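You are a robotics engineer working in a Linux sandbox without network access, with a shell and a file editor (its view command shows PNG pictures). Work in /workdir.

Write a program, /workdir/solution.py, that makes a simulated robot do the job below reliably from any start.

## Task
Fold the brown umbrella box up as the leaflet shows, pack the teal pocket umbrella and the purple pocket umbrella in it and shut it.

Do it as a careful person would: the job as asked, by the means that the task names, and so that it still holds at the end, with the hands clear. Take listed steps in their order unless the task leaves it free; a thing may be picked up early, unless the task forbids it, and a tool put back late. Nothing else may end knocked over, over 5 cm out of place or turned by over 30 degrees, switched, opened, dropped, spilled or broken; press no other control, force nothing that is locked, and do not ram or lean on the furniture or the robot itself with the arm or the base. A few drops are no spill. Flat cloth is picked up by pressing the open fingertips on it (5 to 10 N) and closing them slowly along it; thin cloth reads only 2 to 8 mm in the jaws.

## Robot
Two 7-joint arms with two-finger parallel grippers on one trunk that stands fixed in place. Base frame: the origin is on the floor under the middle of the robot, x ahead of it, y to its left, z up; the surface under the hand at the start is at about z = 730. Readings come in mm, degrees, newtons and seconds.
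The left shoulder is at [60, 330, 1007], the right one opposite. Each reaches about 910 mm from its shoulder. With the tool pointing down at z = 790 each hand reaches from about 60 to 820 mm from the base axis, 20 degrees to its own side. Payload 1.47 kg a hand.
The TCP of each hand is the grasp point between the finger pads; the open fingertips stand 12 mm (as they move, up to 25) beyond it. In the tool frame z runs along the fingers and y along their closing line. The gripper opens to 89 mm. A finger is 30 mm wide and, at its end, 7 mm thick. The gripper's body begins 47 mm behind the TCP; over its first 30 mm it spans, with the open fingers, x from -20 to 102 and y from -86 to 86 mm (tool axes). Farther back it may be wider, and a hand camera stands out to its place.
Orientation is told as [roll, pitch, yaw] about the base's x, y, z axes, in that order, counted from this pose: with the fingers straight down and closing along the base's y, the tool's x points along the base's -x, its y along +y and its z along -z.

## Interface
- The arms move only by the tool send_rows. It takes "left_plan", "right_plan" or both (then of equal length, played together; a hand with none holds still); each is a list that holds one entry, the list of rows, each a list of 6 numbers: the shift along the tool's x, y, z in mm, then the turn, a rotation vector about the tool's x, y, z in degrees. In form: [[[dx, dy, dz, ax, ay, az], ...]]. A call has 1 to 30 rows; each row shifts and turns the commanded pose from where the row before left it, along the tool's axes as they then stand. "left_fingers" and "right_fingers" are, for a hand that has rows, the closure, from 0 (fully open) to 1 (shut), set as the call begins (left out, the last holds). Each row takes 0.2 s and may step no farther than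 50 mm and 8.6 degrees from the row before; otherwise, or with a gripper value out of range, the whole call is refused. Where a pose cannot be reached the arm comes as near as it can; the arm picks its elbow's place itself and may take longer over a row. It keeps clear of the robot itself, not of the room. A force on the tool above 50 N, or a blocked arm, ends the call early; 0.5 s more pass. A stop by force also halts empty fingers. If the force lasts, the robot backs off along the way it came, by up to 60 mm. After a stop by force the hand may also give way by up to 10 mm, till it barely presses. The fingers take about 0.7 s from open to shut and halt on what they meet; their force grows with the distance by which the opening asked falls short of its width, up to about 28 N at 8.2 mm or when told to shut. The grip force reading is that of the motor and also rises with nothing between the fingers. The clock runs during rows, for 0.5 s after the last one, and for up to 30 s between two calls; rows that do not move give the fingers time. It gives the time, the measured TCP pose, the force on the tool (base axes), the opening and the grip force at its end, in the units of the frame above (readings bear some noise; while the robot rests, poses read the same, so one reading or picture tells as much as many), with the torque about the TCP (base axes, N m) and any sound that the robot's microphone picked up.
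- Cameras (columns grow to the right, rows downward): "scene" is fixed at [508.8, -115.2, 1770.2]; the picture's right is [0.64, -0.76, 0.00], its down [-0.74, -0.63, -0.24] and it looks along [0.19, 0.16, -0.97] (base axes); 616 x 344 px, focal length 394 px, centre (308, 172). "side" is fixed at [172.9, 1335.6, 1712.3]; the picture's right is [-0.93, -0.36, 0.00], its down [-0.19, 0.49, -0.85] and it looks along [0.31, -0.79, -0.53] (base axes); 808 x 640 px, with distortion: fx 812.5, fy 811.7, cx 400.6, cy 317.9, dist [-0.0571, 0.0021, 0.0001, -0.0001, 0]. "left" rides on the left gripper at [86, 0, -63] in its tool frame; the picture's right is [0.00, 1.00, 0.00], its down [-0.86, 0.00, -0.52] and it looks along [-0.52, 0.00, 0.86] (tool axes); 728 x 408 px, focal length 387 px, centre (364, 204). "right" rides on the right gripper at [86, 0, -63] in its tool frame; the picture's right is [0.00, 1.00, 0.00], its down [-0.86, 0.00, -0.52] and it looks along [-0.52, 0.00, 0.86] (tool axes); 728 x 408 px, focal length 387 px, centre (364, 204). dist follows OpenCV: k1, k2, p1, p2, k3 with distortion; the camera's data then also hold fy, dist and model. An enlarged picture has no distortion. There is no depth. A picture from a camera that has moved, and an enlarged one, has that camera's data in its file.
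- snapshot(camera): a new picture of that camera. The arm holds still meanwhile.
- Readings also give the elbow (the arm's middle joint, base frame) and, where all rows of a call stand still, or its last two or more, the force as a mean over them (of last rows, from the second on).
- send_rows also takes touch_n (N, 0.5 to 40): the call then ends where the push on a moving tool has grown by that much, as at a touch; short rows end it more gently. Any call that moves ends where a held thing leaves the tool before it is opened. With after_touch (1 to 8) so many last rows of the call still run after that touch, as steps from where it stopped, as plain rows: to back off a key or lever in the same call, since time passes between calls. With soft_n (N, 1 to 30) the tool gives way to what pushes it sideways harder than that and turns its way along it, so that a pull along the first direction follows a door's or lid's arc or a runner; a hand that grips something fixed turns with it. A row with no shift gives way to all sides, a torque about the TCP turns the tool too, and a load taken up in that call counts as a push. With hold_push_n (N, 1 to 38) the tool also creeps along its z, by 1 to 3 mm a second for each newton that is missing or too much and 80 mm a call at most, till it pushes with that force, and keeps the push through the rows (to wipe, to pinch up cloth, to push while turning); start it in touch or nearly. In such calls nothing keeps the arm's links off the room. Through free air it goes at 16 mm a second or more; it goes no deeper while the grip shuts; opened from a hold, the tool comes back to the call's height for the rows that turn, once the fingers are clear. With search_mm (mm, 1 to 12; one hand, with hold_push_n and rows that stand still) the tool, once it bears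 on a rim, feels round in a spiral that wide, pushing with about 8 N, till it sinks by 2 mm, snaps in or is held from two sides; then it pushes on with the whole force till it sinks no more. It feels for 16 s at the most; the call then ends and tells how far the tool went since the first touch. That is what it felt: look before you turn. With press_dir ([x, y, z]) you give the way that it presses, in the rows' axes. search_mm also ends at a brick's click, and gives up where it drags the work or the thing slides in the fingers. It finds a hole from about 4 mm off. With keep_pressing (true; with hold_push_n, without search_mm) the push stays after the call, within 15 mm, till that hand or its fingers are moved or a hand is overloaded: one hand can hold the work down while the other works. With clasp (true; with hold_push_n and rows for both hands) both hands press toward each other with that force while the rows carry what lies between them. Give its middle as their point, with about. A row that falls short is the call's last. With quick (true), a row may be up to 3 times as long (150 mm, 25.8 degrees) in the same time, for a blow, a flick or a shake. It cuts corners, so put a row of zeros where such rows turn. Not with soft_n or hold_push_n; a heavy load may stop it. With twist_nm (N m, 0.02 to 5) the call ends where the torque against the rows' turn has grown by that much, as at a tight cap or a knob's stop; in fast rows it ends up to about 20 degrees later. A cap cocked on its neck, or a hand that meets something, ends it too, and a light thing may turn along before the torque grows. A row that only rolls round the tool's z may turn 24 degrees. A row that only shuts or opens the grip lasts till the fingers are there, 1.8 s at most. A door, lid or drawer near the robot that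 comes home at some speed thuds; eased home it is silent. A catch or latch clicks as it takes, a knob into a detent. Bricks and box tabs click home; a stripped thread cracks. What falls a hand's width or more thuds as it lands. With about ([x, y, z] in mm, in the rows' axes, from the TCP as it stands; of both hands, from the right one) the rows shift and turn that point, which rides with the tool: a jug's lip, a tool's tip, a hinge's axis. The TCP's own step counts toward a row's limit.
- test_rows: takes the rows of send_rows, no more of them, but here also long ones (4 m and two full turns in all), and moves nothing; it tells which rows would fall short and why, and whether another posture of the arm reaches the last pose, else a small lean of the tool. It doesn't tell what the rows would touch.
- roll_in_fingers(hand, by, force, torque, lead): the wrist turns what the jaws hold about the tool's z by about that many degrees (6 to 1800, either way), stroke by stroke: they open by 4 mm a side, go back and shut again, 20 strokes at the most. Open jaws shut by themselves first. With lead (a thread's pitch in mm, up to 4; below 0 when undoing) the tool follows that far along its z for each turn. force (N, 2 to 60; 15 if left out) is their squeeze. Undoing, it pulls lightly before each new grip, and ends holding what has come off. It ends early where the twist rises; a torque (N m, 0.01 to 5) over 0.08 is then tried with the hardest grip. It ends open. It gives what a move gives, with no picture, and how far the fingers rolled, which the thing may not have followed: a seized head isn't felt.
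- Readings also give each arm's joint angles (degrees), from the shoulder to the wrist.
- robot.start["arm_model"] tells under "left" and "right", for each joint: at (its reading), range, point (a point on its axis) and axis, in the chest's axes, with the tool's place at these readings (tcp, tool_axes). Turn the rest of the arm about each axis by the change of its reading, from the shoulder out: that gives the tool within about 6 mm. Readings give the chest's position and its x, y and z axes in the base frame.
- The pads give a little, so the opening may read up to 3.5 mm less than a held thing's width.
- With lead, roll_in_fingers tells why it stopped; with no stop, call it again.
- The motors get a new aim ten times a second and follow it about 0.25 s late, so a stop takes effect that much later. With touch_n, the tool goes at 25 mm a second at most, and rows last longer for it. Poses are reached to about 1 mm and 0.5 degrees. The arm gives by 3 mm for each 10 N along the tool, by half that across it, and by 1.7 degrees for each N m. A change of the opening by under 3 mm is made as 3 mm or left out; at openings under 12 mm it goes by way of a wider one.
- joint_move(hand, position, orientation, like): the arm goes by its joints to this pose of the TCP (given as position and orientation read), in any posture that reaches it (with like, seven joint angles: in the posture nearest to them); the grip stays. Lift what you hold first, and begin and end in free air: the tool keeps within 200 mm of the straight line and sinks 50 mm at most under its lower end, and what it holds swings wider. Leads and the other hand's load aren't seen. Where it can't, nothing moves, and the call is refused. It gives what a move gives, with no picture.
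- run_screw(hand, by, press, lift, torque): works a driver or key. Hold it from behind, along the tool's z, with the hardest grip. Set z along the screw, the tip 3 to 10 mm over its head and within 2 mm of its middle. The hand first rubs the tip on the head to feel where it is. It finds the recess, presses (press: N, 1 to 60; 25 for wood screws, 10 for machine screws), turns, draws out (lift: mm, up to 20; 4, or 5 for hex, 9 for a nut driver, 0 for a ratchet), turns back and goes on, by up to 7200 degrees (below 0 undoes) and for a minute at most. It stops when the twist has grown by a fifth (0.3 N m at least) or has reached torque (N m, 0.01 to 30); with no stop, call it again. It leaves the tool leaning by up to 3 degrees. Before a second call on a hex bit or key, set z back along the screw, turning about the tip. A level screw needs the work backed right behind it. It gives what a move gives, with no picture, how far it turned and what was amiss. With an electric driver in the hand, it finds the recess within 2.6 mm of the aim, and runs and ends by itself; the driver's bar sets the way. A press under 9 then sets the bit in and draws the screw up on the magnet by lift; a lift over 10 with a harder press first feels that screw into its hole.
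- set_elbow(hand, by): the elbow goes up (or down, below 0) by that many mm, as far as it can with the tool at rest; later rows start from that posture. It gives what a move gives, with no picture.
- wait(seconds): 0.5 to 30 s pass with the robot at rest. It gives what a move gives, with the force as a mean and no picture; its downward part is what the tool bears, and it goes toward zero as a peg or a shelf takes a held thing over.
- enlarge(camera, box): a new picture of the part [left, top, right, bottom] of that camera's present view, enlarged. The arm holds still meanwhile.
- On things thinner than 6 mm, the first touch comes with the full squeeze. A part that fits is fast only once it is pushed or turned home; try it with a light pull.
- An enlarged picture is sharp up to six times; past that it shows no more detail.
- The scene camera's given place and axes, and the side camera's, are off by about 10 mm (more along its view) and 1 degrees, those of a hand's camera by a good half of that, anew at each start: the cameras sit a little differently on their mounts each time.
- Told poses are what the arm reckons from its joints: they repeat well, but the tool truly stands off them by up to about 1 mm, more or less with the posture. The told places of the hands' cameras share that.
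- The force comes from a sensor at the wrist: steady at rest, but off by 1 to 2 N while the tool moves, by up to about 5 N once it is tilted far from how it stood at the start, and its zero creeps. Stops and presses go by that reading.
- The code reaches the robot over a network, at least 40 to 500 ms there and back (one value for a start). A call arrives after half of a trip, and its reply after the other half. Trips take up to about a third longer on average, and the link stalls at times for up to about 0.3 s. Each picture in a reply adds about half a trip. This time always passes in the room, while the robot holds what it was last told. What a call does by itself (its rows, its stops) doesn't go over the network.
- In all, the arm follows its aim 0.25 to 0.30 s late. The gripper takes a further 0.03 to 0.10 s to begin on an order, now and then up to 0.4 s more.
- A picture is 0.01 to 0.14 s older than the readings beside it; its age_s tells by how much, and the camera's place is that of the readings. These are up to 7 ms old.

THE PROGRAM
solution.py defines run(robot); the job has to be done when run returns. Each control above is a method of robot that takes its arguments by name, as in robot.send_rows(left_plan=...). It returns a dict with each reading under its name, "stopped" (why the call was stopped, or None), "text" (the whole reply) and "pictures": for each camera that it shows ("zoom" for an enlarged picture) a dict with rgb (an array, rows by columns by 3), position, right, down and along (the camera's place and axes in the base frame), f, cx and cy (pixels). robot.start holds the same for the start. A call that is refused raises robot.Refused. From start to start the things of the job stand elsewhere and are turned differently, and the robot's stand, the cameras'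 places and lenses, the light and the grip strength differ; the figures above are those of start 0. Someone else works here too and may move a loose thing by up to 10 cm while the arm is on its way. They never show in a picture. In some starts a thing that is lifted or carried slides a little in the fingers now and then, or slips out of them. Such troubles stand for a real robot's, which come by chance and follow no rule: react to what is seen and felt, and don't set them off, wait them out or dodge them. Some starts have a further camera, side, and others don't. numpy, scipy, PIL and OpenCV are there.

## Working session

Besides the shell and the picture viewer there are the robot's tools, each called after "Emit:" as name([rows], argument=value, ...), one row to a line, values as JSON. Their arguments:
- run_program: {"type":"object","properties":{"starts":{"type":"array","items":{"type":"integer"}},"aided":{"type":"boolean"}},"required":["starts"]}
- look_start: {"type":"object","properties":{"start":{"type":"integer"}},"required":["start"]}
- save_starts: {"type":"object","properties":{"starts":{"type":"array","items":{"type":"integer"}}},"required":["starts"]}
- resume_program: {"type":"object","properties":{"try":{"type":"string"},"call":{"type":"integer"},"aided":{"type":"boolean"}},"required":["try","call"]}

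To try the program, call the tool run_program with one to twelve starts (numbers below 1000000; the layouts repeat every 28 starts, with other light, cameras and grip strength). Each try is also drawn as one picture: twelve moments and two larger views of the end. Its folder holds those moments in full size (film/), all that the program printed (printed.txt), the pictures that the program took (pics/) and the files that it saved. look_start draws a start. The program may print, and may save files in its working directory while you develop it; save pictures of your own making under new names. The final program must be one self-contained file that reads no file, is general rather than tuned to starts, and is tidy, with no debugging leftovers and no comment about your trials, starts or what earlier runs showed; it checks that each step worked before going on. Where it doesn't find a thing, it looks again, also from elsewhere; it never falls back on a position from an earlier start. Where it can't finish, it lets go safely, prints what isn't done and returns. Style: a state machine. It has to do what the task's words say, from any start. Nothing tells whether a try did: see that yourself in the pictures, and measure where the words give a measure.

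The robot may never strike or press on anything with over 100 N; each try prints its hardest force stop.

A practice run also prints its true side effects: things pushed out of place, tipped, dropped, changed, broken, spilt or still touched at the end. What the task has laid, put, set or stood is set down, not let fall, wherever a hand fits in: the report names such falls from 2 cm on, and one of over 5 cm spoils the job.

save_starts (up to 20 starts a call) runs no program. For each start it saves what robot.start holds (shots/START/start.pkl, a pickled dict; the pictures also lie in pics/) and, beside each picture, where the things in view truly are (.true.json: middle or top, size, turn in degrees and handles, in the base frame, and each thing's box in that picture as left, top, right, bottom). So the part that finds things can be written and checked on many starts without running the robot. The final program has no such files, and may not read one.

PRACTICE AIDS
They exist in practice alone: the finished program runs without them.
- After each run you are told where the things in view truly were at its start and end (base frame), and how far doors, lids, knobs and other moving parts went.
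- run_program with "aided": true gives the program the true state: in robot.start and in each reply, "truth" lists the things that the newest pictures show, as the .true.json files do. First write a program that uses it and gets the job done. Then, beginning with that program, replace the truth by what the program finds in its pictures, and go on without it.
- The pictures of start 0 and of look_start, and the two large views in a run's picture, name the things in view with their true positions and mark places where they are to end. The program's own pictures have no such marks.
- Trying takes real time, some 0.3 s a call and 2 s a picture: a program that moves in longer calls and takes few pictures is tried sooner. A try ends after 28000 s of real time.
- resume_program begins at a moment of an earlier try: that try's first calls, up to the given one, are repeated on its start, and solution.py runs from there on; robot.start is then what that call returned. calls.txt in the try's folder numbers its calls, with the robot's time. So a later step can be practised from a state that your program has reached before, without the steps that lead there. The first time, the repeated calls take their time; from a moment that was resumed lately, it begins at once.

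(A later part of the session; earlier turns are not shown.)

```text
truly, at the end (base frame, mm): brown umbrella box middle [416.0, 59.0, 731.0], turned -179.0 degrees; teal pocket umbrella middle [417.0, 81.0, 747.0], turned -89.0 degrees; brown umbrella box inside top [416.0, 58.0, 733.0], turned -179.0 degrees; purple pocket umbrella middle [416.0, 21.0, 747.0], turned -89.0 degrees; brown umbrella box wall top middle [415.0, 123.0, 775.0], turned to 84.4 degrees (shut 90.0, open 0.0); brown umbrella box front wall middle [415.0, 126.0, 753.0], turned to 89.3 degrees (shut 90.0, open 0.0); brown umbrella box inner wall middle [415.0, 119.0, 754.0], turned to 94.6 degrees (shut 90.0, open 0.0); brown umbrella box lid flap middle [415.0, 115.0, 751.0], turned to 84.4 degrees (shut 90.0, open 0.0); brown umbrella box lid middle [416.0, 53.0, 771.0], turned to 95.2 degrees (shut 90.0, open 0.0); brown umbrella box right front ear middle [341.0, 121.0, 753.0], turned to 89.5 degrees (shut 90.0, open 0.0); brown umbrella box left front ear middle [490.0, 124.0, 753.0], turned to 89.5 degrees (shut 90.0, open 0.0); brown umbrella box right lid wing middle [319.0, 53.0, 755.0], turned to 87.5 degrees (shut 90.0, open 0.0); brown umbrella box right side middle [315.0, 57.0, 753.0], turned to 89.7 degrees (shut 90.0, open 0.0); brown umbrella box left lid wing middle [514.0, 56.0, 755.0], turned to 87.5 degrees (shut 90.0, open 0.0); brown umbrella box left side middle [518.0, 61.0, 753.0], turned to 89.7 degrees (shut 90.0, open 0.0); brown umbrella box back wall middle [418.0, -8.0, 753.0], turned to 87.8 degrees (shut 90.0, open 0.0)
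truly, parts that move: brown umbrella box left front ear turns from 90 (shut) to 0 (open) degrees: -0 at the start, -16.3 to 133.3 on the way, 89.5 at the end; brown umbrella box right side turns from 90 (shut) to 0 (open) degrees: 0 at the start, 0 to 140.5 on the way, 89.7 at the end; brown umbrella box right back ear turns from 90 (shut) to 0 (open) degrees: 0 at the start, -12.7 to 154.8 on the way, 85 at the end; brown umbrella box left side turns from 90 (shut) to 0 (open) degrees: 0 at the start, 0 to 141.8 on the way, 89.7 at the end; brown umbrella box right front ear turns from 90 (shut) to 0 (open) degrees: -0 at the start, -12.7 to 135.4 on the way, 89.5 at the end; brown umbrella box inner wall turns from 90 (shut) to 0 (open) degrees: 0 at the start, 0 to 111.1 on the way, 94.6 at the end; brown umbrella box wall top turns from 90 (shut) to 0 (open) degrees: -0 at the start, -0 to 97 on the way, 84.4 at the end; brown umbrella box front wall turns from 90 (shut) to 0 (open) degrees: -0 at the start, -0 to 90.6 on the way, 89.3 at the end

start 103: the program ran to its end; ended at 674 s after 322 calls; force stops 0; side effects: none; picture: runs/034_start103/film.png
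truly, at the start (base frame, mm): brown umbrella box middle [575.0, 42.0, 731.0], turned -106.0 degrees; teal pocket umbrella middle [554.0, 316.0, 744.0], turned -78.0 degrees; brown umbrella box inside top [576.0, 41.0, 733.0], turned -106.0 degrees; purple pocket umbrella middle [556.0, -207.0, 744.0], turned -90.0 degrees; brown umbrella box right front ear middle [454.0, -51.0, 731.0], turned to -0.0 degrees (shut 90.0, open 0.0); brown umbrella box right side middle [541.0, -77.0, 731.0], turned to 0.0 degrees (shut 90.0, open 0.0); brown umbrella box right back ear middle [625.0, -101.0, 731.0], turned to 0.0 degrees (shut 90.0, open 0.0); brown umbrella box left front ear middle [522.0, 185.0, 731.0], turned to -0.0 degrees (shut 90.0, open 0.0); brown umbrella box front wall middle [490.0, 66.0, 731.0], turned to -0.0 degrees (shut 90.0, open 0.0); brown umbrella box wall top middle [466.0, 73.0, 731.0], turned to -0.0 degrees (shut 90.0, open 0.0); brown umbrella box inner wall middle [443.0, 80.0, 731.0], turned to 0.0 degrees (shut 90.0, open 0.0); brown umbrella box left side middle [609.0, 160.0, 731.0], turned to 0.0 degrees (shut 90.0, open 0.0); brown umbrella box back wall middle [660.0, 17.0, 731.0], turned to -0.0 degrees (shut 90.0, open 0.0); brown umbrella box right lid wing middle [711.0, -115.0, 731.0], turned to 0.0 degrees (shut 90.0, open 0.0); brown umbrella box lid middle [739.0, -6.0, 731.0], turned to -0.0 degrees (shut 90.0, open 0.0); brown umbrella box left back ear middle [693.0, 136.0, 731.0], turned to 0.0 degrees (shut 90.0, open 0.0)
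truly, at the end (base frame, mm): brown umbrella box middle [471.0, -82.0, 731.0], turned 1.0 degrees; teal pocket umbrella middle [468.0, -47.0, 747.0], turned -89.0 degrees; brown umbrella box inside top [471.0, -81.0, 733.0], turned 1.0 degrees; purple pocket umbrella middle [469.0, -102.0, 747.0], turned -88.0 degrees; brown umbrella box wall top middle [472.0, -146.0, 775.0], turned to 87.9 degrees (shut 90.0, open 0.0); brown umbrella box front wall middle [472.0, -149.0, 753.0], turned to 89.3 degrees (shut 90.0, open 0.0); brown umbrella box inner wall middle [472.0, -142.0, 754.0], turned to 91.1 degrees (shut 90.0, open 0.0); brown umbrella box lid flap middle [472.0, -138.0, 751.0], turned to 85.7 degrees (shut 90.0, open 0.0); brown umbrella box lid middle [471.0, -76.0, 771.0], turned to 94.2 degrees (shut 90.0, open 0.0); brown umbrella box right front ear middle [547.0, -144.0, 753.0], turned to 89.5 degrees (shut 90.0, open 0.0); brown umbrella box left front ear middle [397.0, -147.0, 753.0], turned to 89.5 degrees (shut 90.0, open 0.0); brown umbrella box right lid wing middle [568.0, -76.0, 755.0], turned to 87.5 degrees (shut 90.0, open 0.0); brown umbrella box left lid wing middle [373.0, -80.0, 755.0], turned to 87.5 degrees (shut 90.0, open 0.0); brown umbrella box right side middle [572.0, -80.0, 753.0], turned to 89.6 degrees (shut 90.0, open 0.0); brown umbrella box left side middle [369.0, -84.0, 753.0], turned to 89.6 degrees (shut 90.0, open 0.0); brown umbrella box back wall middle [469.0, -15.0, 753.0], turned to 88.9 degrees (shut 90.0, open 0.0)
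truly, parts that move: brown umbrella box right front ear turns from 90 (shut) to 0 (open) degrees: -0 at the start, -14.4 to 135.1 on the way, 89.5 at the end; brown umbrella box right side turns from 90 (shut) to 0 (open) degrees: 0 at the start, 0 to 141.2 on the way, 89.6 at the end; brown umbrella box right back ear turns from 90 (shut) to 0 (open) degrees: 0 at the start, -14.4 to 154.5 on the way, 85.4 at the end; brown umbrella box left front ear turns from 90 (shut) to 0 (open) degrees: -0 at the start, -16.9 to 133.5 on the way, 89.5 at the end; brown umbrella box front wall turns from 90 (shut) to 0 (open) degrees: -0 at the start, -0 to 90.7 on the way, 89.3 at the end; brown umbrella box wall top turns from 90 (shut) to 0 (open) degrees: -0 at the start, -0 to 97.7 on the way, 87.9 at the end; brown umbrella box inner wall turns from 90 (shut) to 0 (open) degrees: 0 at the start, 0 to 108.3 on the way, 91.1 at the end; brown umbrella box left side turns from 90 (shut) to 0 (open) degrees: 0 at the start, 0 to 142 on the way, 89.6 at the end

start 104: the program ran to its end; ended at 677 s after 323 calls; force stops 0; side effects: none; picture: runs/034_start104/film.png
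truly, at the start (base frame, mm): brown umbrella box middle [537.0, -94.0, 731.0], turned -108.0 degrees; teal pocket umbrella middle [578.0, 220.0, 744.0], turned -73.0 degrees; brown umbrella box inside top [539.0, -95.0, 733.0], turned -108.0 degrees; purple pocket umbrella middle [549.0, -369.0, 744.0], turned -85.0 degrees; brown umbrella box left front ear middle [490.0, 51.0, 731.0], turned to -0.0 degrees (shut 90.0, open 0.0); brown umbrella box right front ear middle [413.0, -182.0, 731.0], turned to -0.0 degrees (shut 90.0, open 0.0); brown umbrella box right side middle [498.0, -211.0, 731.0], turned to 0.0 degrees (shut 90.0, open 0.0); brown umbrella box left side middle [576.0, 23.0, 731.0], turned to 0.0 degrees (shut 90.0, open 0.0); brown umbrella box inner wall middle [406.0, -51.0, 731.0], turned to 0.0 degrees (shut 90.0, open 0.0); brown umbrella box wall top middle [430.0, -58.0, 731.0], turned to -0.0 degrees (shut 90.0, open 0.0); brown umbrella box front wall middle [453.0, -66.0, 731.0], turned to -0.0 degrees (shut 90.0, open 0.0); brown umbrella box right back ear middle [582.0, -238.0, 731.0], turned to 0.0 degrees (shut 90.0, open 0.0); brown umbrella box left back ear middle [659.0, -5.0, 731.0], turned to 0.0 degrees (shut 90.0, open 0.0); brown umbrella box back wall middle [621.0, -122.0, 731.0], turned to -0.0 degrees (shut 90.0, open 0.0); brown umbrella box right lid wing middle [667.0, -256.0, 731.0], turned to 0.0 degrees (shut 90.0, open 0.0)
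truly, at the end (base frame, mm): brown umbrella box middle [472.0, 64.0, 731.0], turned 180.0 degrees; teal pocket umbrella middle [472.0, 85.0, 747.0], turned -90.0 degrees; brown umbrella box inside top [472.0, 62.0, 733.0], turned 180.0 degrees; purple pocket umbrella middle [471.0, 27.0, 747.0], turned -90.0 degrees; brown umbrella box lid flap middle [472.0, 118.0, 791.0], turned to 87.6 degrees (shut 90.0, open 0.0); brown umbrella box wall top middle [472.0, 128.0, 775.0], turned to 87.2 degrees (shut 90.0, open 0.0); brown umbrella box front wall middle [472.0, 131.0, 753.0], turned to 89.3 degrees (shut 90.0, open 0.0); brown umbrella box lid middle [472.0, 53.0, 791.0], turned to 78.9 degrees (shut 90.0, open 0.0); brown umbrella box inner wall middle [472.0, 124.0, 754.0], turned to 91.8 degrees (shut 90.0, open 0.0); brown umbrella box right front ear middle [397.0, 128.0, 753.0], turned to 89.5 degrees (shut 90.0, open 0.0); brown umbrella box left front ear middle [546.0, 128.0, 754.0], turned to 89.5 degrees (shut 90.0, open 0.0); brown umbrella box right lid wing middle [374.0, 60.0, 777.0], turned to 87.3 degrees (shut 90.0, open 0.0); brown umbrella box left lid wing middle [569.0, 60.0, 777.0], turned to 86.8 degrees (shut 90.0, open 0.0); brown umbrella box right side middle [370.0, 64.0, 753.0], turned to 89.6 degrees (shut 90.0, open 0.0); brown umbrella box left side middle [573.0, 64.0, 753.0], turned to 88.8 degrees (shut 90.0, open 0.0); brown umbrella box back wall middle [472.0, -4.0, 753.0], turned to 85.3 degrees (shut 90.0, open 0.0)
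truly, parts that move: brown umbrella box left front ear turns from 90 (shut) to 0 (open) degrees: -0 at the start, -17.4 to 134.9 on the way, 89.5 at the end; brown umbrella box right front ear turns from 90 (shut) to 0 (open) degrees: -0 at the start, -16.4 to 134.7 on the way, 89.5 at the end; brown umbrella box right side turns from 90 (shut) to 0 (open) degrees: 0 at the start, 0 to 141.8 on the way, 89.6 at the end; brown umbrella box left side turns from 90 (shut) to 0 (open) degrees: 0 at the start, 0 to 142.2 on the way, 88.8 at the end; brown umbrella box inner wall turns from 90 (shut) to 0 (open) degrees: 0 at the start, 0 to 111.2 on the way, 91.8 at the end; brown umbrella box wall top turns from 90 (shut) to 0 (open) degrees: -0 at the start, -0 to 97.9 on the way, 87.2 at the end; brown umbrella box front wall turns from 90 (shut) to 0 (open) degrees: -0 at the start, -0 to 90.6 on the way, 89.3 at the end; brown umbrella box right back ear turns from 90 (shut) to 0 (open) degrees: 0 at the start, -16.4 to 155.2 on the way, 89.3 at the end
shut: a pose is out of reach
shut: a pose is out of reach
shut: a pose is out of reach
Not done: the step "shut" did not work out, nor were the steps after it taken.

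start 105: the program ran to its end; ended at 681 s after 304 calls; force stops 0; side effects: none; picture: runs/034_start105/film.png
truly, at the start (base frame, mm): brown umbrella box middle [598.0, -4.0, 731.0], turned -65.0 degrees; teal pocket umbrella middle [607.0, 290.0, 744.0], turned -116.0 degrees; brown umbrella box inside top [599.0, -3.0, 733.0], turned -65.0 degrees; purple pocket umbrella middle [612.0, -245.0, 744.0], turned -116.0 degrees; brown umbrella box inner wall middle [473.0, -63.0, 731.0], turned to 0.0 degrees (shut 90.0, open 0.0); brown umbrella box right front ear middle [569.0, -154.0, 731.0], turned to -0.0 degrees (shut 90.0, open 0.0); brown umbrella box wall top middle [495.0, -53.0, 731.0], turned to -0.0 degrees (shut 90.0, open 0.0); brown umbrella box front wall middle [518.0, -42.0, 731.0], turned to -0.0 degrees (shut 90.0, open 0.0); brown umbrella box left front ear middle [463.0, 68.0, 731.0], turned to -0.0 degrees (shut 90.0, open 0.0); brown umbrella box left side middle [545.0, 107.0, 731.0], turned to 0.0 degrees (shut 90.0, open 0.0); brown umbrella box right side middle [650.0, -115.0, 731.0], turned to 0.0 degrees (shut 90.0, open 0.0); brown umbrella box left back ear middle [624.0, 144.0, 731.0], turned to 0.0 degrees (shut 90.0, open 0.0); brown umbrella box left lid wing middle [707.0, 172.0, 731.0], turned to 0.0 degrees (shut 90.0, open 0.0)
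truly, at the end (base frame, mm): brown umbrella box middle [523.0, -90.0, 731.0], turned 0.0 degrees; teal pocket umbrella middle [523.0, -53.0, 747.0], turned -90.0 degrees; brown umbrella box inside top [523.0, -88.0, 733.0], turned 0.0 degrees; purple pocket umbrella middle [524.0, -111.0, 747.0], turned -90.0 degrees; brown umbrella box wall top middle [523.0, -153.0, 775.0], turned to 85.9 degrees (shut 90.0, open 0.0); brown umbrella box front wall middle [523.0, -157.0, 753.0], turned to 89.3 degrees (shut 90.0, open 0.0); brown umbrella box inner wall middle [523.0, -150.0, 754.0], turned to 93.1 degrees (shut 90.0, open 0.0); brown umbrella box lid flap middle [523.0, -145.0, 751.0], turned to 84.6 degrees (shut 90.0, open 0.0); brown umbrella box lid middle [523.0, -83.0, 771.0], turned to 95.1 degrees (shut 90.0, open 0.0); brown umbrella box left front ear middle [448.0, -154.0, 753.0], turned to 89.5 degrees (shut 90.0, open 0.0); brown umbrella box right front ear middle [597.0, -153.0, 753.0], turned to 89.5 degrees (shut 90.0, open 0.0); brown umbrella box left lid wing middle [425.0, -85.0, 755.0], turned to 87.5 degrees (shut 90.0, open 0.0); brown umbrella box right lid wing middle [620.0, -85.0, 755.0], turned to 87.5 degrees (shut 90.0, open 0.0); brown umbrella box left side middle [421.0, -90.0, 753.0], turned to 89.7 degrees (shut 90.0, open 0.0); brown umbrella box right side middle [624.0, -90.0, 753.0], turned to 89.6 degrees (shut 90.0, open 0.0); brown umbrella box back wall middle [522.0, -23.0, 753.0], turned to 88.0 degrees (shut 90.0, open 0.0)
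truly, parts that move: brown umbrella box inner wall turns from 90 (shut) to 0 (open) degrees: 0 at the start, 0 to 108.5 on the way, 93.1 at the end; brown umbrella box right front ear turns from 90 (shut) to 0 (open) degrees: -0 at the start, -18.8 to 134.7 on the way, 89.5 at the end; brown umbrella box wall top turns from 90 (shut) to 0 (open) degrees: -0 at the start, -0 to 97.8 on the way, 85.9 at the end; brown umbrella box front wall turns from 90 (shut) to 0 (open) degrees: -0 at the start, -0 to 90.7 on the way, 89.3 at the end; brown umbrella box left front ear turns from 90 (shut) to 0 (open) degrees: -0 at the start, -17.5 to 135.9 on the way, 89.5 at the end; brown umbrella box left side turns from 90 (shut) to 0 (open) degrees: 0 at the start, 0 to 142.2 on the way, 89.7 at the end; brown umbrella box right side turns from 90 (shut) to 0 (open) degrees: 0 at the start, 0 to 142.7 on the way, 89.6 at the end; brown umbrella box left back ear turns from 90 (shut) to 0 (open) degrees: 0 at the start, -17.5 to 156.5 on the way, 90.1 at the end

start 106: the program ran to its end; ended at 697 s after 322 calls; force stops 0; side effects: none; picture: runs/034_start106/film.png
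truly, at the start (base frame, mm): brown umbrella box middle [545.0, -7.0, 731.0], turned -68.0 degrees; teal pocket umbrella middle [574.0, 262.0, 744.0], turned -90.0 degrees; brown umbrella box inside top [546.0, -7.0, 733.0], turned -68.0 degrees; purple pocket umbrella middle [567.0, -245.0, 744.0], turned -113.0 degrees; brown umbrella box right front ear middle [507.0, -155.0, 731.0], turned to -0.0 degrees (shut 90.0, open 0.0); brown umbrella box right side middle [591.0, -121.0, 731.0], turned to 0.0 degrees (shut 90.0, open 0.0); brown umbrella box wall top middle [440.0, -50.0, 731.0], turned to -0.0 degrees (shut 90.0, open 0.0); brown umbrella box front wall middle [463.0, -41.0, 731.0], turned to -0.0 degrees (shut 90.0, open 0.0); brown umbrella box inner wall middle [417.0, -59.0, 731.0], turned to 0.0 degrees (shut 90.0, open 0.0); brown umbrella box right back ear middle [672.0, -88.0, 731.0], turned to 0.0 degrees (shut 90.0, open 0.0); brown umbrella box back wall middle [626.0, 26.0, 731.0], turned to -0.0 degrees (shut 90.0, open 0.0); brown umbrella box left front ear middle [415.0, 73.0, 731.0], turned to -0.0 degrees (shut 90.0, open 0.0); brown umbrella box left side middle [498.0, 107.0, 731.0], turned to 0.0 degrees (shut 90.0, open 0.0); brown umbrella box right lid wing middle [748.0, -47.0, 731.0], turned to 0.0 degrees (shut 90.0, open 0.0); brown umbrella box lid middle [703.0, 57.0, 731.0], turned to -0.0 degrees (shut 90.0, open 0.0); brown umbrella box left back ear middle [579.0, 139.0, 731.0], turned to 0.0 degrees (shut 90.0, open 0.0)
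truly, at the end (base frame, mm): brown umbrella box middle [476.0, -94.0, 731.0], turned 0.0 degrees; teal pocket umbrella middle [473.0, -61.0, 747.0], turned -90.0 degrees; brown umbrella box inside top [476.0, -93.0, 733.0], turned 0.0 degrees; purple pocket umbrella middle [474.0, -117.0, 747.0], turned -90.0 degrees; brown umbrella box wall top middle [476.0, -158.0, 775.0], turned to 86.2 degrees (shut 90.0, open 0.0); brown umbrella box lid flap middle [476.0, -13.0, 895.0], turned to 65.5 degrees (shut 90.0, open 0.0); brown umbrella box front wall middle [476.0, -161.0, 753.0], turned to 89.3 degrees (shut 90.0, open 0.0); brown umbrella box inner wall middle [476.0, -154.0, 754.0], turned to 92.8 degrees (shut 90.0, open 0.0); brown umbrella box lid middle [476.0, 1.0, 826.0], turned to 38.0 degrees (shut 90.0, open 0.0); brown umbrella box left front ear middle [401.0, -158.0, 753.0], turned to 89.5 degrees (shut 90.0, open 0.0); brown umbrella box right front ear middle [550.0, -158.0, 753.0], turned to 89.5 degrees (shut 90.0, open 0.0); brown umbrella box left lid wing middle [378.0, -14.0, 829.0], turned to 84.6 degrees (shut 90.0, open 0.0); brown umbrella box right lid wing middle [575.0, -15.0, 829.0], turned to 84.3 degrees (shut 90.0, open 0.0); brown umbrella box left side middle [374.0, -94.0, 753.0], turned to 89.0 degrees (shut 90.0, open 0.0); brown umbrella box right side middle [578.0, -95.0, 753.0], turned to 89.1 degrees (shut 90.0, open 0.0); brown umbrella box left back ear middle [399.0, -31.0, 753.0], turned to 90.8 degrees (shut 90.0, open 0.0)
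truly, parts that move: brown umbrella box right front ear turns from 90 (shut) to 0 (open) degrees: -0 at the start, -17.8 to 135 on the way, 89.5 at the end; brown umbrella box right side turns from 90 (shut) to 0 (open) degrees: 0 at the start, 0 to 142.4 on the way, 89.1 at the end; brown umbrella box wall top turns from 90 (shut) to 0 (open) degrees: -0 at the start, -0 to 97.8 on the way, 86.2 at the end; brown umbrella box front wall turns from 90 (shut) to 0 (open) degrees: -0 at the start, -0 to 90.7 on the way, 89.3 at the end; brown umbrella box inner wall turns from 90 (shut) to 0 (open) degrees: 0 at the start, 0 to 108.3 on the way, 92.8 at the end; brown umbrella box right back ear turns from 90 (shut) to 0 (open) degrees: 0 at the start, -17.8 to 155 on the way, 90.1 at the end; brown umbrella box back wall turns from 90 (shut) to 0 (open) degrees: -0 at the start, -0.1 to 90.6 on the way, 69 at the end; brown umbrella box left front ear turns from 90 (shut) to 0 (open) degrees: -0 at the start, -17.9 to 136.7 on the way, 89.5 at the end
shut: sabotage
shut: the wings did not go in
shut: the wings did not go in
shut: the wings did not go in
Not done: the step "shut" did not work out, nor were the steps after it taken.

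start 107: the program ran to its end; ended at 641 s after 313 calls; force stops 0; side effects: none; picture: runs/034_start107/film.png
truly, at the start (base frame, mm): brown umbrella box middle [550.0, -72.0, 731.0], turned -108.0 degrees; teal pocket umbrella middle [537.0, 186.0, 744.0], turned -102.0 degrees; brown umbrella box inside top [552.0, -72.0, 733.0], turned -108.0 degrees; purple pocket umbrella middle [562.0, -351.0, 744.0], turned -77.0 degrees; brown umbrella box left front ear middle [501.0, 73.0, 731.0], turned to -0.0 degrees (shut 90.0, open 0.0); brown umbrella box inner wall middle [419.0, -30.0, 731.0], turned to 0.0 degrees (shut 90.0, open 0.0); brown umbrella box wall top middle [442.0, -37.0, 731.0], turned to -0.0 degrees (shut 90.0, open 0.0); brown umbrella box left side middle [588.0, 46.0, 731.0], turned to 0.0 degrees (shut 90.0, open 0.0); brown umbrella box front wall middle [466.0, -45.0, 731.0], turned to -0.0 degrees (shut 90.0, open 0.0); brown umbrella box right front ear middle [427.0, -162.0, 731.0], turned to -0.0 degrees (shut 90.0, open 0.0); brown umbrella box left back ear middle [671.0, 19.0, 731.0], turned to 0.0 degrees (shut 90.0, open 0.0); brown umbrella box right side middle [513.0, -189.0, 731.0], turned to 0.0 degrees (shut 90.0, open 0.0); brown umbrella box back wall middle [634.0, -98.0, 731.0], turned to -0.0 degrees (shut 90.0, open 0.0); brown umbrella box right back ear middle [597.0, -215.0, 731.0], turned to 0.0 degrees (shut 90.0, open 0.0); brown umbrella box left lid wing middle [750.0, -16.0, 731.0], turned to 0.0 degrees (shut 90.0, open 0.0); brown umbrella box right lid wing middle [682.0, -232.0, 731.0], turned to 0.0 degrees (shut 90.0, open 0.0)
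truly, at the end (base frame, mm): brown umbrella box middle [472.0, 38.0, 731.0], turned -180.0 degrees; teal pocket umbrella middle [472.0, 58.0, 747.0], turned -90.0 degrees; brown umbrella box inside top [472.0, 36.0, 733.0], turned -180.0 degrees; purple pocket umbrella middle [472.0, 2.0, 747.0], turned -90.0 degrees; brown umbrella box wall top middle [472.0, 102.0, 775.0], turned to 86.0 degrees (shut 90.0, open 0.0); brown umbrella box front wall middle [472.0, 105.0, 753.0], turned to 89.3 degrees (shut 90.0, open 0.0); brown umbrella box inner wall middle [472.0, 98.0, 754.0], turned to 93.1 degrees (shut 90.0, open 0.0); brown umbrella box lid flap middle [472.0, 94.0, 752.0], turned to 86.3 degrees (shut 90.0, open 0.0); brown umbrella box lid middle [472.0, 32.0, 772.0], turned to 93.6 degrees (shut 90.0, open 0.0); brown umbrella box right front ear middle [398.0, 101.0, 753.0], turned to 89.5 degrees (shut 90.0, open 0.0); brown umbrella box left front ear middle [547.0, 102.0, 753.0], turned to 89.5 degrees (shut 90.0, open 0.0); brown umbrella box right lid wing middle [374.0, 34.0, 756.0], turned to 87.5 degrees (shut 90.0, open 0.0); brown umbrella box left lid wing middle [570.0, 34.0, 756.0], turned to 87.5 degrees (shut 90.0, open 0.0); brown umbrella box right side middle [370.0, 38.0, 753.0], turned to 89.5 degrees (shut 90.0, open 0.0); brown umbrella box left side middle [574.0, 38.0, 753.0], turned to 89.5 degrees (shut 90.0, open 0.0); brown umbrella box back wall middle [472.0, -29.0, 753.0], turned to 89.0 degrees (shut 90.0, open 0.0)
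truly, parts that move: brown umbrella box left front ear turns from 90 (shut) to 0 (open) degrees: -0 at the start, -16.7 to 133.2 on the way, 89.5 at the end; brown umbrella box inner wall turns from 90 (shut) to 0 (open) degrees: 0 at the start, 0 to 108.9 on the way, 93.1 at the end; brown umbrella box wall top turns from 90 (shut) to 0 (open) degrees: -0 at the start, -0 to 97.7 on the way, 86 at the end; brown umbrella box left side turns from 90 (shut) to 0 (open) degrees: 0 at the start, 0 to 141.9 on the way, 89.5 at the end; brown umbrella box front wall turns from 90 (shut) to 0 (open) degrees: -0 at the start, -0 to 90.6 on the way, 89.3 at the end; brown umbrella box right front ear turns from 90 (shut) to 0 (open) degrees: -0 at the start, -14 to 133.3 on the way, 89.5 at the end; brown umbrella box left back ear turns from 90 (shut) to 0 (open) degrees: 0 at the start, -16.6 to 155.8 on the way, 84.4 at the end; brown umbrella box right side turns from 90 (shut) to 0 (open) degrees: 0 at the start, 0 to 141.1 on the way, 89.5 at the end

start 108: the program ran to its end; ended at 636 s after 302 calls; force stops 0; side effects: none; picture: runs/034_start108/film.png
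truly, at the start (base frame, mm): brown umbrella box middle [566.0, 44.0, 731.0], turned -86.0 degrees; teal pocket umbrella middle [591.0, 294.0, 744.0], turned -114.0 degrees; brown umbrella box inside top [568.0, 45.0, 733.0], turned -86.0 degrees; purple pocket umbrella middle [536.0, -261.0, 744.0], turned -109.0 degrees; brown umbrella box right front ear middle [484.0, -84.0, 731.0], turned to -0.0 degrees (shut 90.0, open 0.0); brown umbrella box right side middle [574.0, -79.0, 731.0], turned to 0.0 degrees (shut 90.0, open 0.0); brown umbrella box left front ear middle [469.0, 161.0, 731.0], turned to -0.0 degrees (shut 90.0, open 0.0); brown umbrella box left side middle [559.0, 167.0, 731.0], turned to 0.0 degrees (shut 90.0, open 0.0); brown umbrella box front wall middle [478.0, 39.0, 731.0], turned to -0.0 degrees (shut 90.0, open 0.0); brown umbrella box wall top middle [454.0, 37.0, 731.0], turned to -0.0 degrees (shut 90.0, open 0.0); brown umbrella box right back ear middle [662.0, -73.0, 731.0], turned to 0.0 degrees (shut 90.0, open 0.0); brown umbrella box inner wall middle [429.0, 36.0, 731.0], turned to 0.0 degrees (shut 90.0, open 0.0); brown umbrella box left back ear middle [646.0, 173.0, 731.0], turned to 0.0 degrees (shut 90.0, open 0.0); brown umbrella box back wall middle [655.0, 50.0, 731.0], turned to -0.0 degrees (shut 90.0, open 0.0); brown umbrella box right lid wing middle [747.0, -57.0, 731.0], turned to 0.0 degrees (shut 90.0, open 0.0); brown umbrella box left lid wing middle [733.0, 168.0, 731.0], turned to 0.0 degrees (shut 90.0, open 0.0)
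truly, at the end (base frame, mm): brown umbrella box middle [473.0, -106.0, 731.0], turned -1.0 degrees; teal pocket umbrella middle [474.0, -70.0, 747.0], turned -91.0 degrees; brown umbrella box inside top [473.0, -104.0, 733.0], turned -1.0 degrees; purple pocket umbrella middle [473.0, -126.0, 747.0], turned -91.0 degrees; brown umbrella box wall top middle [472.0, -169.0, 775.0], turned to 84.6 degrees (shut 90.0, open 0.0); brown umbrella box front wall middle [472.0, -173.0, 753.0], turned to 89.3 degrees (shut 90.0, open 0.0); brown umbrella box inner wall middle [472.0, -166.0, 754.0], turned to 94.5 degrees (shut 90.0, open 0.0); brown umbrella box lid flap middle [472.0, -162.0, 751.0], turned to 86.1 degrees (shut 90.0, open 0.0); brown umbrella box lid middle [473.0, -100.0, 771.0], turned to 93.9 degrees (shut 90.0, open 0.0); brown umbrella box right front ear middle [547.0, -170.0, 753.0], turned to 89.5 degrees (shut 90.0, open 0.0); brown umbrella box left front ear middle [398.0, -168.0, 753.0], turned to 89.5 degrees (shut 90.0, open 0.0); brown umbrella box right lid wing middle [571.0, -104.0, 755.0], turned to 87.5 degrees (shut 90.0, open 0.0); brown umbrella box left lid wing middle [376.0, -101.0, 755.0], turned to 87.5 degrees (shut 90.0, open 0.0); brown umbrella box right side middle [575.0, -107.0, 753.0], turned to 89.5 degrees (shut 90.0, open 0.0); brown umbrella box left side middle [372.0, -104.0, 753.0], turned to 89.5 degrees (shut 90.0, open 0.0); brown umbrella box back wall middle [474.0, -39.0, 753.0], turned to 89.2 degrees (shut 90.0, open 0.0)
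truly, parts that move: brown umbrella box right front ear turns from 90 (shut) to 0 (open) degrees: -0 at the start, -22.1 to 135.7 on the way, 89.5 at the end; brown umbrella box right side turns from 90 (shut) to 0 (open) degrees: 0 at the start, 0 to 143.9 on the way, 89.5 at the end; brown umbrella box left front ear turns from 90 (shut) to 0 (open) degrees: -0 at the start, -19.4 to 136.5 on the way, 89.5 at the end; brown umbrella box left side turns from 90 (shut) to 0 (open) degrees: 0 at the start, 0 to 143 on the way, 89.5 at the end; brown umbrella box front wall turns from 90 (shut) to 0 (open) degrees: -0 at the start, -0 to 90.6 on the way, 89.3 at the end; brown umbrella box wall top turns from 90 (shut) to 0 (open) degrees: -0 at the start, -0 to 97.6 on the way, 84.6 at the end; brown umbrella box right back ear turns from 90 (shut) to 0 (open) degrees: 0 at the start, -22 to 154.2 on the way, 84.7 at the end; brown umbrella box inner wall turns from 90 (shut) to 0 (open) degrees: 0 at the start, 0 to 110.1 on the way, 94.5 at the end

start 109: the program ran to its end; ended at 745 s after 348 calls; force stops 0; side effects: none; picture: runs/034_start109/film.png
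truly, at the start (base frame, mm): brown umbrella box middle [553.0, 34.0, 731.0], turned -70.0 degrees; teal pocket umbrella middle [587.0, 291.0, 744.0], turned -102.0 degrees; brown umbrella box inside top [554.0, 35.0, 733.0], turned -70.0 degrees; purple pocket umbrella middle [541.0, -250.0, 744.0], turned -117.0 degrees; brown umbrella box left back ear middle [593.0, 180.0, 731.0], turned to 0.0 degrees (shut 90.0, open 0.0); brown umbrella box right front ear middle [510.0, -112.0, 731.0], turned to -0.0 degrees (shut 90.0, open 0.0); brown umbrella box left side middle [511.0, 150.0, 731.0], turned to 0.0 degrees (shut 90.0, open 0.0); brown umbrella box left lid wing middle [678.0, 200.0, 731.0], turned to 0.0 degrees (shut 90.0, open 0.0); brown umbrella box inner wall middle [423.0, -12.0, 731.0], turned to 0.0 degrees (shut 90.0, open 0.0); brown umbrella box wall top middle [446.0, -4.0, 731.0], turned to -0.0 degrees (shut 90.0, open 0.0); brown umbrella box front wall middle [470.0, 4.0, 731.0], turned to -0.0 degrees (shut 90.0, open 0.0); brown umbrella box back wall middle [636.0, 65.0, 731.0], turned to -0.0 degrees (shut 90.0, open 0.0); brown umbrella box left front ear middle [426.0, 119.0, 731.0], turned to -0.0 degrees (shut 90.0, open 0.0); brown umbrella box right side middle [595.0, -81.0, 731.0], turned to 0.0 degrees (shut 90.0, open 0.0); brown umbrella box lid middle [714.0, 93.0, 731.0], turned to -0.0 degrees (shut 90.0, open 0.0); brown umbrella box lid flap middle [787.0, 120.0, 731.0], turned to 0.0 degrees (shut 90.0, open 0.0)
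truly, at the end (base frame, mm): brown umbrella box middle [478.0, -97.0, 731.0], turned 0.0 degrees; teal pocket umbrella middle [477.0, -60.0, 747.0], turned -91.0 degrees; brown umbrella box inside top [478.0, -95.0, 733.0], turned 0.0 degrees; purple pocket umbrella middle [478.0, -116.0, 747.0], turned -91.0 degrees; brown umbrella box wall top middle [478.0, -160.0, 775.0], turned to 87.2 degrees (shut 90.0, open 0.0); brown umbrella box lid flap middle [479.0, -29.0, 895.0], turned to 60.3 degrees (shut 90.0, open 0.0); brown umbrella box front wall middle [478.0, -163.0, 753.0], turned to 89.3 degrees (shut 90.0, open 0.0); brown umbrella box inner wall middle [478.0, -156.0, 754.0], turned to 91.8 degrees (shut 90.0, open 0.0); brown umbrella box lid middle [479.0, -8.0, 826.0], turned to 44.2 degrees (shut 90.0, open 0.0); brown umbrella box left front ear middle [403.0, -160.0, 753.0], turned to 89.5 degrees (shut 90.0, open 0.0); brown umbrella box right front ear middle [552.0, -160.0, 753.0], turned to 89.5 degrees (shut 90.0, open 0.0); brown umbrella box left lid wing middle [380.0, -24.0, 828.0], turned to 84.3 degrees (shut 90.0, open 0.0); brown umbrella box right lid wing middle [578.0, -25.0, 828.0], turned to 82.4 degrees (shut 90.0, open 0.0); brown umbrella box left side middle [376.0, -96.0, 753.0], turned to 89.0 degrees (shut 90.0, open 0.0); brown umbrella box right side middle [580.0, -97.0, 753.0], turned to 89.2 degrees (shut 90.0, open 0.0); brown umbrella box left back ear middle [401.0, -33.0, 753.0], turned to 89.8 degrees (shut 90.0, open 0.0)
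truly, parts that move: brown umbrella box left back ear turns from 90 (shut) to 0 (open) degrees: 0 at the start, -16.8 to 155.1 on the way, 89.8 at the end; brown umbrella box right front ear turns from 90 (shut) to 0 (open) degrees: -0 at the start, -18.1 to 133.7 on the way, 89.5 at the end; brown umbrella box left side turns from 90 (shut) to 0 (open) degrees: 0 at the start, 0 to 141.9 on the way, 89 at the end; brown umbrella box left lid wing turns from 90 (shut) to 0 (open) degrees: 0 at the start, 0 to 142.4 on the way, 84.3 at the end; brown umbrella box inner wall turns from 90 (shut) to 0 (open) degrees: 0 at the start, 0 to 108.2 on the way, 91.8 at the end; brown umbrella box wall top turns from 90 (shut) to 0 (open) degrees: -0 at the start, -0 to 97.8 on the way, 87.2 at the end; brown umbrella box front wall turns from 90 (shut) to 0 (open) degrees: -0 at the start, -0 to 90.7 on the way, 89.3 at the end; brown umbrella box back wall turns from 90 (shut) to 0 (open) degrees: -0 at the start, -0.4 to 90.6 on the way, 64.8 at the end
shut: the wings did not go in
shut: the wings did not go in
shut: the wings did not go in
Not done: the step "shut" did not work out, nor were the steps after it taken.

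start 110: the program ran to its end; ended at 612 s after 301 calls; force stops 0; side effects: none; picture: runs/034_start110/film.png
truly, at the start (base frame, mm): brown umbrella box middle [485.0, 7.0, 731.0], turned -62.0 degrees; teal pocket umbrella middle [521.0, 294.0, 744.0], turned -92.0 degrees; brown umbrella box inside top [486.0, 8.0, 733.0], turned -62.0 degrees; purple pocket umbrella middle [510.0, -277.0, 744.0], turned -75.0 degrees; brown umbrella box left side middle [428.0, 116.0, 731.0], turned to 0.0 degrees (shut 90.0, open 0.0); brown umbrella box left back ear middle [506.0, 157.0, 731.0], turned to 0.0 degrees (shut 90.0, open 0.0); brown umbrella box right front ear middle [462.0, -144.0, 731.0], turned to -0.0 degrees (shut 90.0, open 0.0); brown umbrella box left front ear middle [348.0, 74.0, 731.0], turned to -0.0 degrees (shut 90.0, open 0.0); brown umbrella box left lid wing middle [587.0, 188.0, 731.0], turned to 0.0 degrees (shut 90.0, open 0.0); brown umbrella box back wall middle [563.0, 48.0, 731.0], turned to -0.0 degrees (shut 90.0, open 0.0); brown umbrella box inner wall middle [363.0, -57.0, 731.0], turned to 0.0 degrees (shut 90.0, open 0.0); brown umbrella box wall top middle [385.0, -45.0, 731.0], turned to -0.0 degrees (shut 90.0, open 0.0); brown umbrella box right side middle [542.0, -102.0, 731.0], turned to 0.0 degrees (shut 90.0, open 0.0); brown umbrella box front wall middle [407.0, -34.0, 731.0], turned to -0.0 degrees (shut 90.0, open 0.0); brown umbrella box lid middle [637.0, 87.0, 731.0], turned to -0.0 degrees (shut 90.0, open 0.0); brown umbrella box right back ear middle [620.0, -61.0, 731.0], turned to 0.0 degrees (shut 90.0, open 0.0)
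truly, at the end (base frame, mm): brown umbrella box middle [419.0, -119.0, 731.0], turned 1.0 degrees; teal pocket umbrella middle [418.0, -83.0, 747.0], turned -89.0 degrees; brown umbrella box inside top [419.0, -117.0, 733.0], turned 1.0 degrees; purple pocket umbrella middle [419.0, -139.0, 747.0], turned -89.0 degrees; brown umbrella box wall top middle [420.0, -182.0, 775.0], turned to 83.9 degrees (shut 90.0, open 0.0); brown umbrella box front wall middle [420.0, -186.0, 753.0], turned to 89.3 degrees (shut 90.0, open 0.0); brown umbrella box inner wall middle [420.0, -178.0, 754.0], turned to 95.1 degrees (shut 90.0, open 0.0); brown umbrella box lid flap middle [420.0, -174.0, 751.0], turned to 85.2 degrees (shut 90.0, open 0.0); brown umbrella box lid middle [419.0, -113.0, 771.0], turned to 94.6 degrees (shut 90.0, open 0.0); brown umbrella box left front ear middle [345.0, -183.0, 753.0], turned to 89.5 degrees (shut 90.0, open 0.0); brown umbrella box right front ear middle [494.0, -181.0, 753.0], turned to 89.5 degrees (shut 90.0, open 0.0); brown umbrella box left lid wing middle [321.0, -116.0, 755.0], turned to 87.5 degrees (shut 90.0, open 0.0); brown umbrella box left side middle [317.0, -120.0, 753.0], turned to 89.7 degrees (shut 90.0, open 0.0); brown umbrella box right lid wing middle [516.0, -113.0, 755.0], turned to 87.5 degrees (shut 90.0, open 0.0); brown umbrella box right side middle [520.0, -117.0, 753.0], turned to 89.6 degrees (shut 90.0, open 0.0); brown umbrella box back wall middle [418.0, -52.0, 753.0], turned to 88.4 degrees (shut 90.0, open 0.0)
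truly, parts that move: brown umbrella box left side turns from 90 (shut) to 0 (open) degrees: 0 at the start, 0 to 141.4 on the way, 89.7 at the end; brown umbrella box left back ear turns from 90 (shut) to 0 (open) degrees: 0 at the start, -14.7 to 155.4 on the way, 84.3 at the end; brown umbrella box right front ear turns from 90 (shut) to 0 (open) degrees: -0 at the start, -20.5 to 134.3 on the way, 89.5 at the end; brown umbrella box left front ear turns from 90 (shut) to 0 (open) degrees: -0 at the start, -14.7 to 132.7 on the way, 89.5 at the end; brown umbrella box left lid wing turns from 90 (shut) to 0 (open) degrees: 0 at the start, 0 to 143.6 on the way, 87.5 at the end; brown umbrella box back wall turns from 90 (shut) to 0 (open) degrees: -0 at the start, -0.2 to 90.6 on the way, 88.4 at the end; brown umbrella box inner wall turns from 90 (shut) to 0 (open) degrees: 0 at the start, 0 to 110.7 on the way, 95.1 at the end; brown umbrella box wall top turns from 90 (shut) to 0 (open) degrees: -0 at the start, -0 to 96.8 on the way, 83.9 at the end

start 111: the program ran to its end; ended at 755 s after 334 calls; force stops 0; side effects: none; picture: runs/034_start111/film.png
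truly, at the start (base frame, mm): brown umbrella box middle [537.0, -13.0, 731.0], turned -109.0 degrees; teal pocket umbrella middle [573.0, 240.0, 744.0], turned -113.0 degrees; brown umbrella box inside top [539.0, -14.0, 733.0], turned -109.0 degrees; purple pocket umbrella middle [568.0, -307.0, 744.0], turned -120.0 degrees; brown umbrella box right side middle [497.0, -130.0, 731.0], turned to 0.0 degrees (shut 90.0, open 0.0); brown umbrella box right back ear middle [580.0, -158.0, 731.0], turned to 0.0 degrees (shut 90.0, open 0.0); brown umbrella box right front ear middle [412.0, -100.0, 731.0], turned to -0.0 degrees (shut 90.0, open 0.0); brown umbrella box left front ear middle [492.0, 133.0, 731.0], turned to -0.0 degrees (shut 90.0, open 0.0); brown umbrella box right lid wing middle [665.0, -177.0, 731.0], turned to 0.0 degrees (shut 90.0, open 0.0); brown umbrella box back wall middle [621.0, -42.0, 731.0], turned to -0.0 degrees (shut 90.0, open 0.0); brown umbrella box inner wall middle [407.0, 32.0, 731.0], turned to 0.0 degrees (shut 90.0, open 0.0); brown umbrella box front wall middle [454.0, 16.0, 731.0], turned to -0.0 degrees (shut 90.0, open 0.0); brown umbrella box wall top middle [430.0, 24.0, 731.0], turned to -0.0 degrees (shut 90.0, open 0.0); brown umbrella box left side middle [578.0, 103.0, 731.0], turned to 0.0 degrees (shut 90.0, open 0.0); brown umbrella box lid middle [699.0, -69.0, 731.0], turned to -0.0 degrees (shut 90.0, open 0.0); brown umbrella box lid flap middle [773.0, -95.0, 731.0], turned to 0.0 degrees (shut 90.0, open 0.0)
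truly, at the end (base frame, mm): brown umbrella box middle [476.0, 90.0, 731.0], turned 180.0 degrees; teal pocket umbrella middle [475.0, 109.0, 747.0], turned -90.0 degrees; brown umbrella box inside top [476.0, 88.0, 733.0], turned 180.0 degrees; purple pocket umbrella middle [475.0, 54.0, 747.0], turned -90.0 degrees; brown umbrella box lid flap middle [476.0, 143.0, 792.0], turned to 87.6 degrees (shut 90.0, open 0.0); brown umbrella box wall top middle [476.0, 153.0, 775.0], turned to 88.1 degrees (shut 90.0, open 0.0); brown umbrella box lid middle [476.0, 79.0, 791.0], turned to 78.8 degrees (shut 90.0, open 0.0); brown umbrella box front wall middle [476.0, 157.0, 753.0], turned to 89.3 degrees (shut 90.0, open 0.0); brown umbrella box inner wall middle [476.0, 149.0, 754.0], turned to 90.9 degrees (shut 90.0, open 0.0); brown umbrella box left front ear middle [550.0, 153.0, 753.0], turned to 89.5 degrees (shut 90.0, open 0.0); brown umbrella box left lid wing middle [573.0, 86.0, 777.0], turned to 86.8 degrees (shut 90.0, open 0.0); brown umbrella box right lid wing middle [378.0, 86.0, 777.0], turned to 86.9 degrees (shut 90.0, open 0.0); brown umbrella box left side middle [577.0, 90.0, 753.0], turned to 88.9 degrees (shut 90.0, open 0.0); brown umbrella box right side middle [374.0, 90.0, 753.0], turned to 89.1 degrees (shut 90.0, open 0.0); brown umbrella box back wall middle [475.0, 21.0, 753.0], turned to 85.3 degrees (shut 90.0, open 0.0); brown umbrella box left back ear middle [553.0, 26.0, 753.0], turned to 89.1 degrees (shut 90.0, open 0.0)
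truly, parts that move: brown umbrella box right side turns from 90 (shut) to 0 (open) degrees: 0 at the start, 0 to 141.9 on the way, 89.1 at the end; brown umbrella box right back ear turns from 90 (shut) to 0 (open) degrees: 0 at the start, -16.6 to 154.4 on the way, 89.1 at the end; brown umbrella box right front ear turns from 90 (shut) to 0 (open) degrees: -0 at the start, -16.7 to 134.8 on the way, 89.5 at the end; brown umbrella box left front ear turns from 90 (shut) to 0 (open) degrees: -0 at the start, -17.5 to 134.6 on the way, 89.5 at the end; brown umbrella box right lid wing turns from 90 (shut) to 0 (open) degrees: 0 at the start, 0 to 143 on the way, 86.9 at the end; brown umbrella box back wall turns from 90 (shut) to 0 (open) degrees: -0 at the start, -0.3 to 90.6 on the way, 85.3 at the end; brown umbrella box inner wall turns from 90 (shut) to 0 (open) degrees: 0 at the start, 0 to 108.4 on the way, 90.9 at the end; brown umbrella box front wall turns from 90 (shut) to 0 (open) degrees: -0 at the start, -0 to 90.7 on the way, 89.3 at the end
shut: a pose is out of reach
shut: a pose is out of reach
shut: a pose is out of reach
Not done: the step "shut" did not work out, nor were the steps after it taken.
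```

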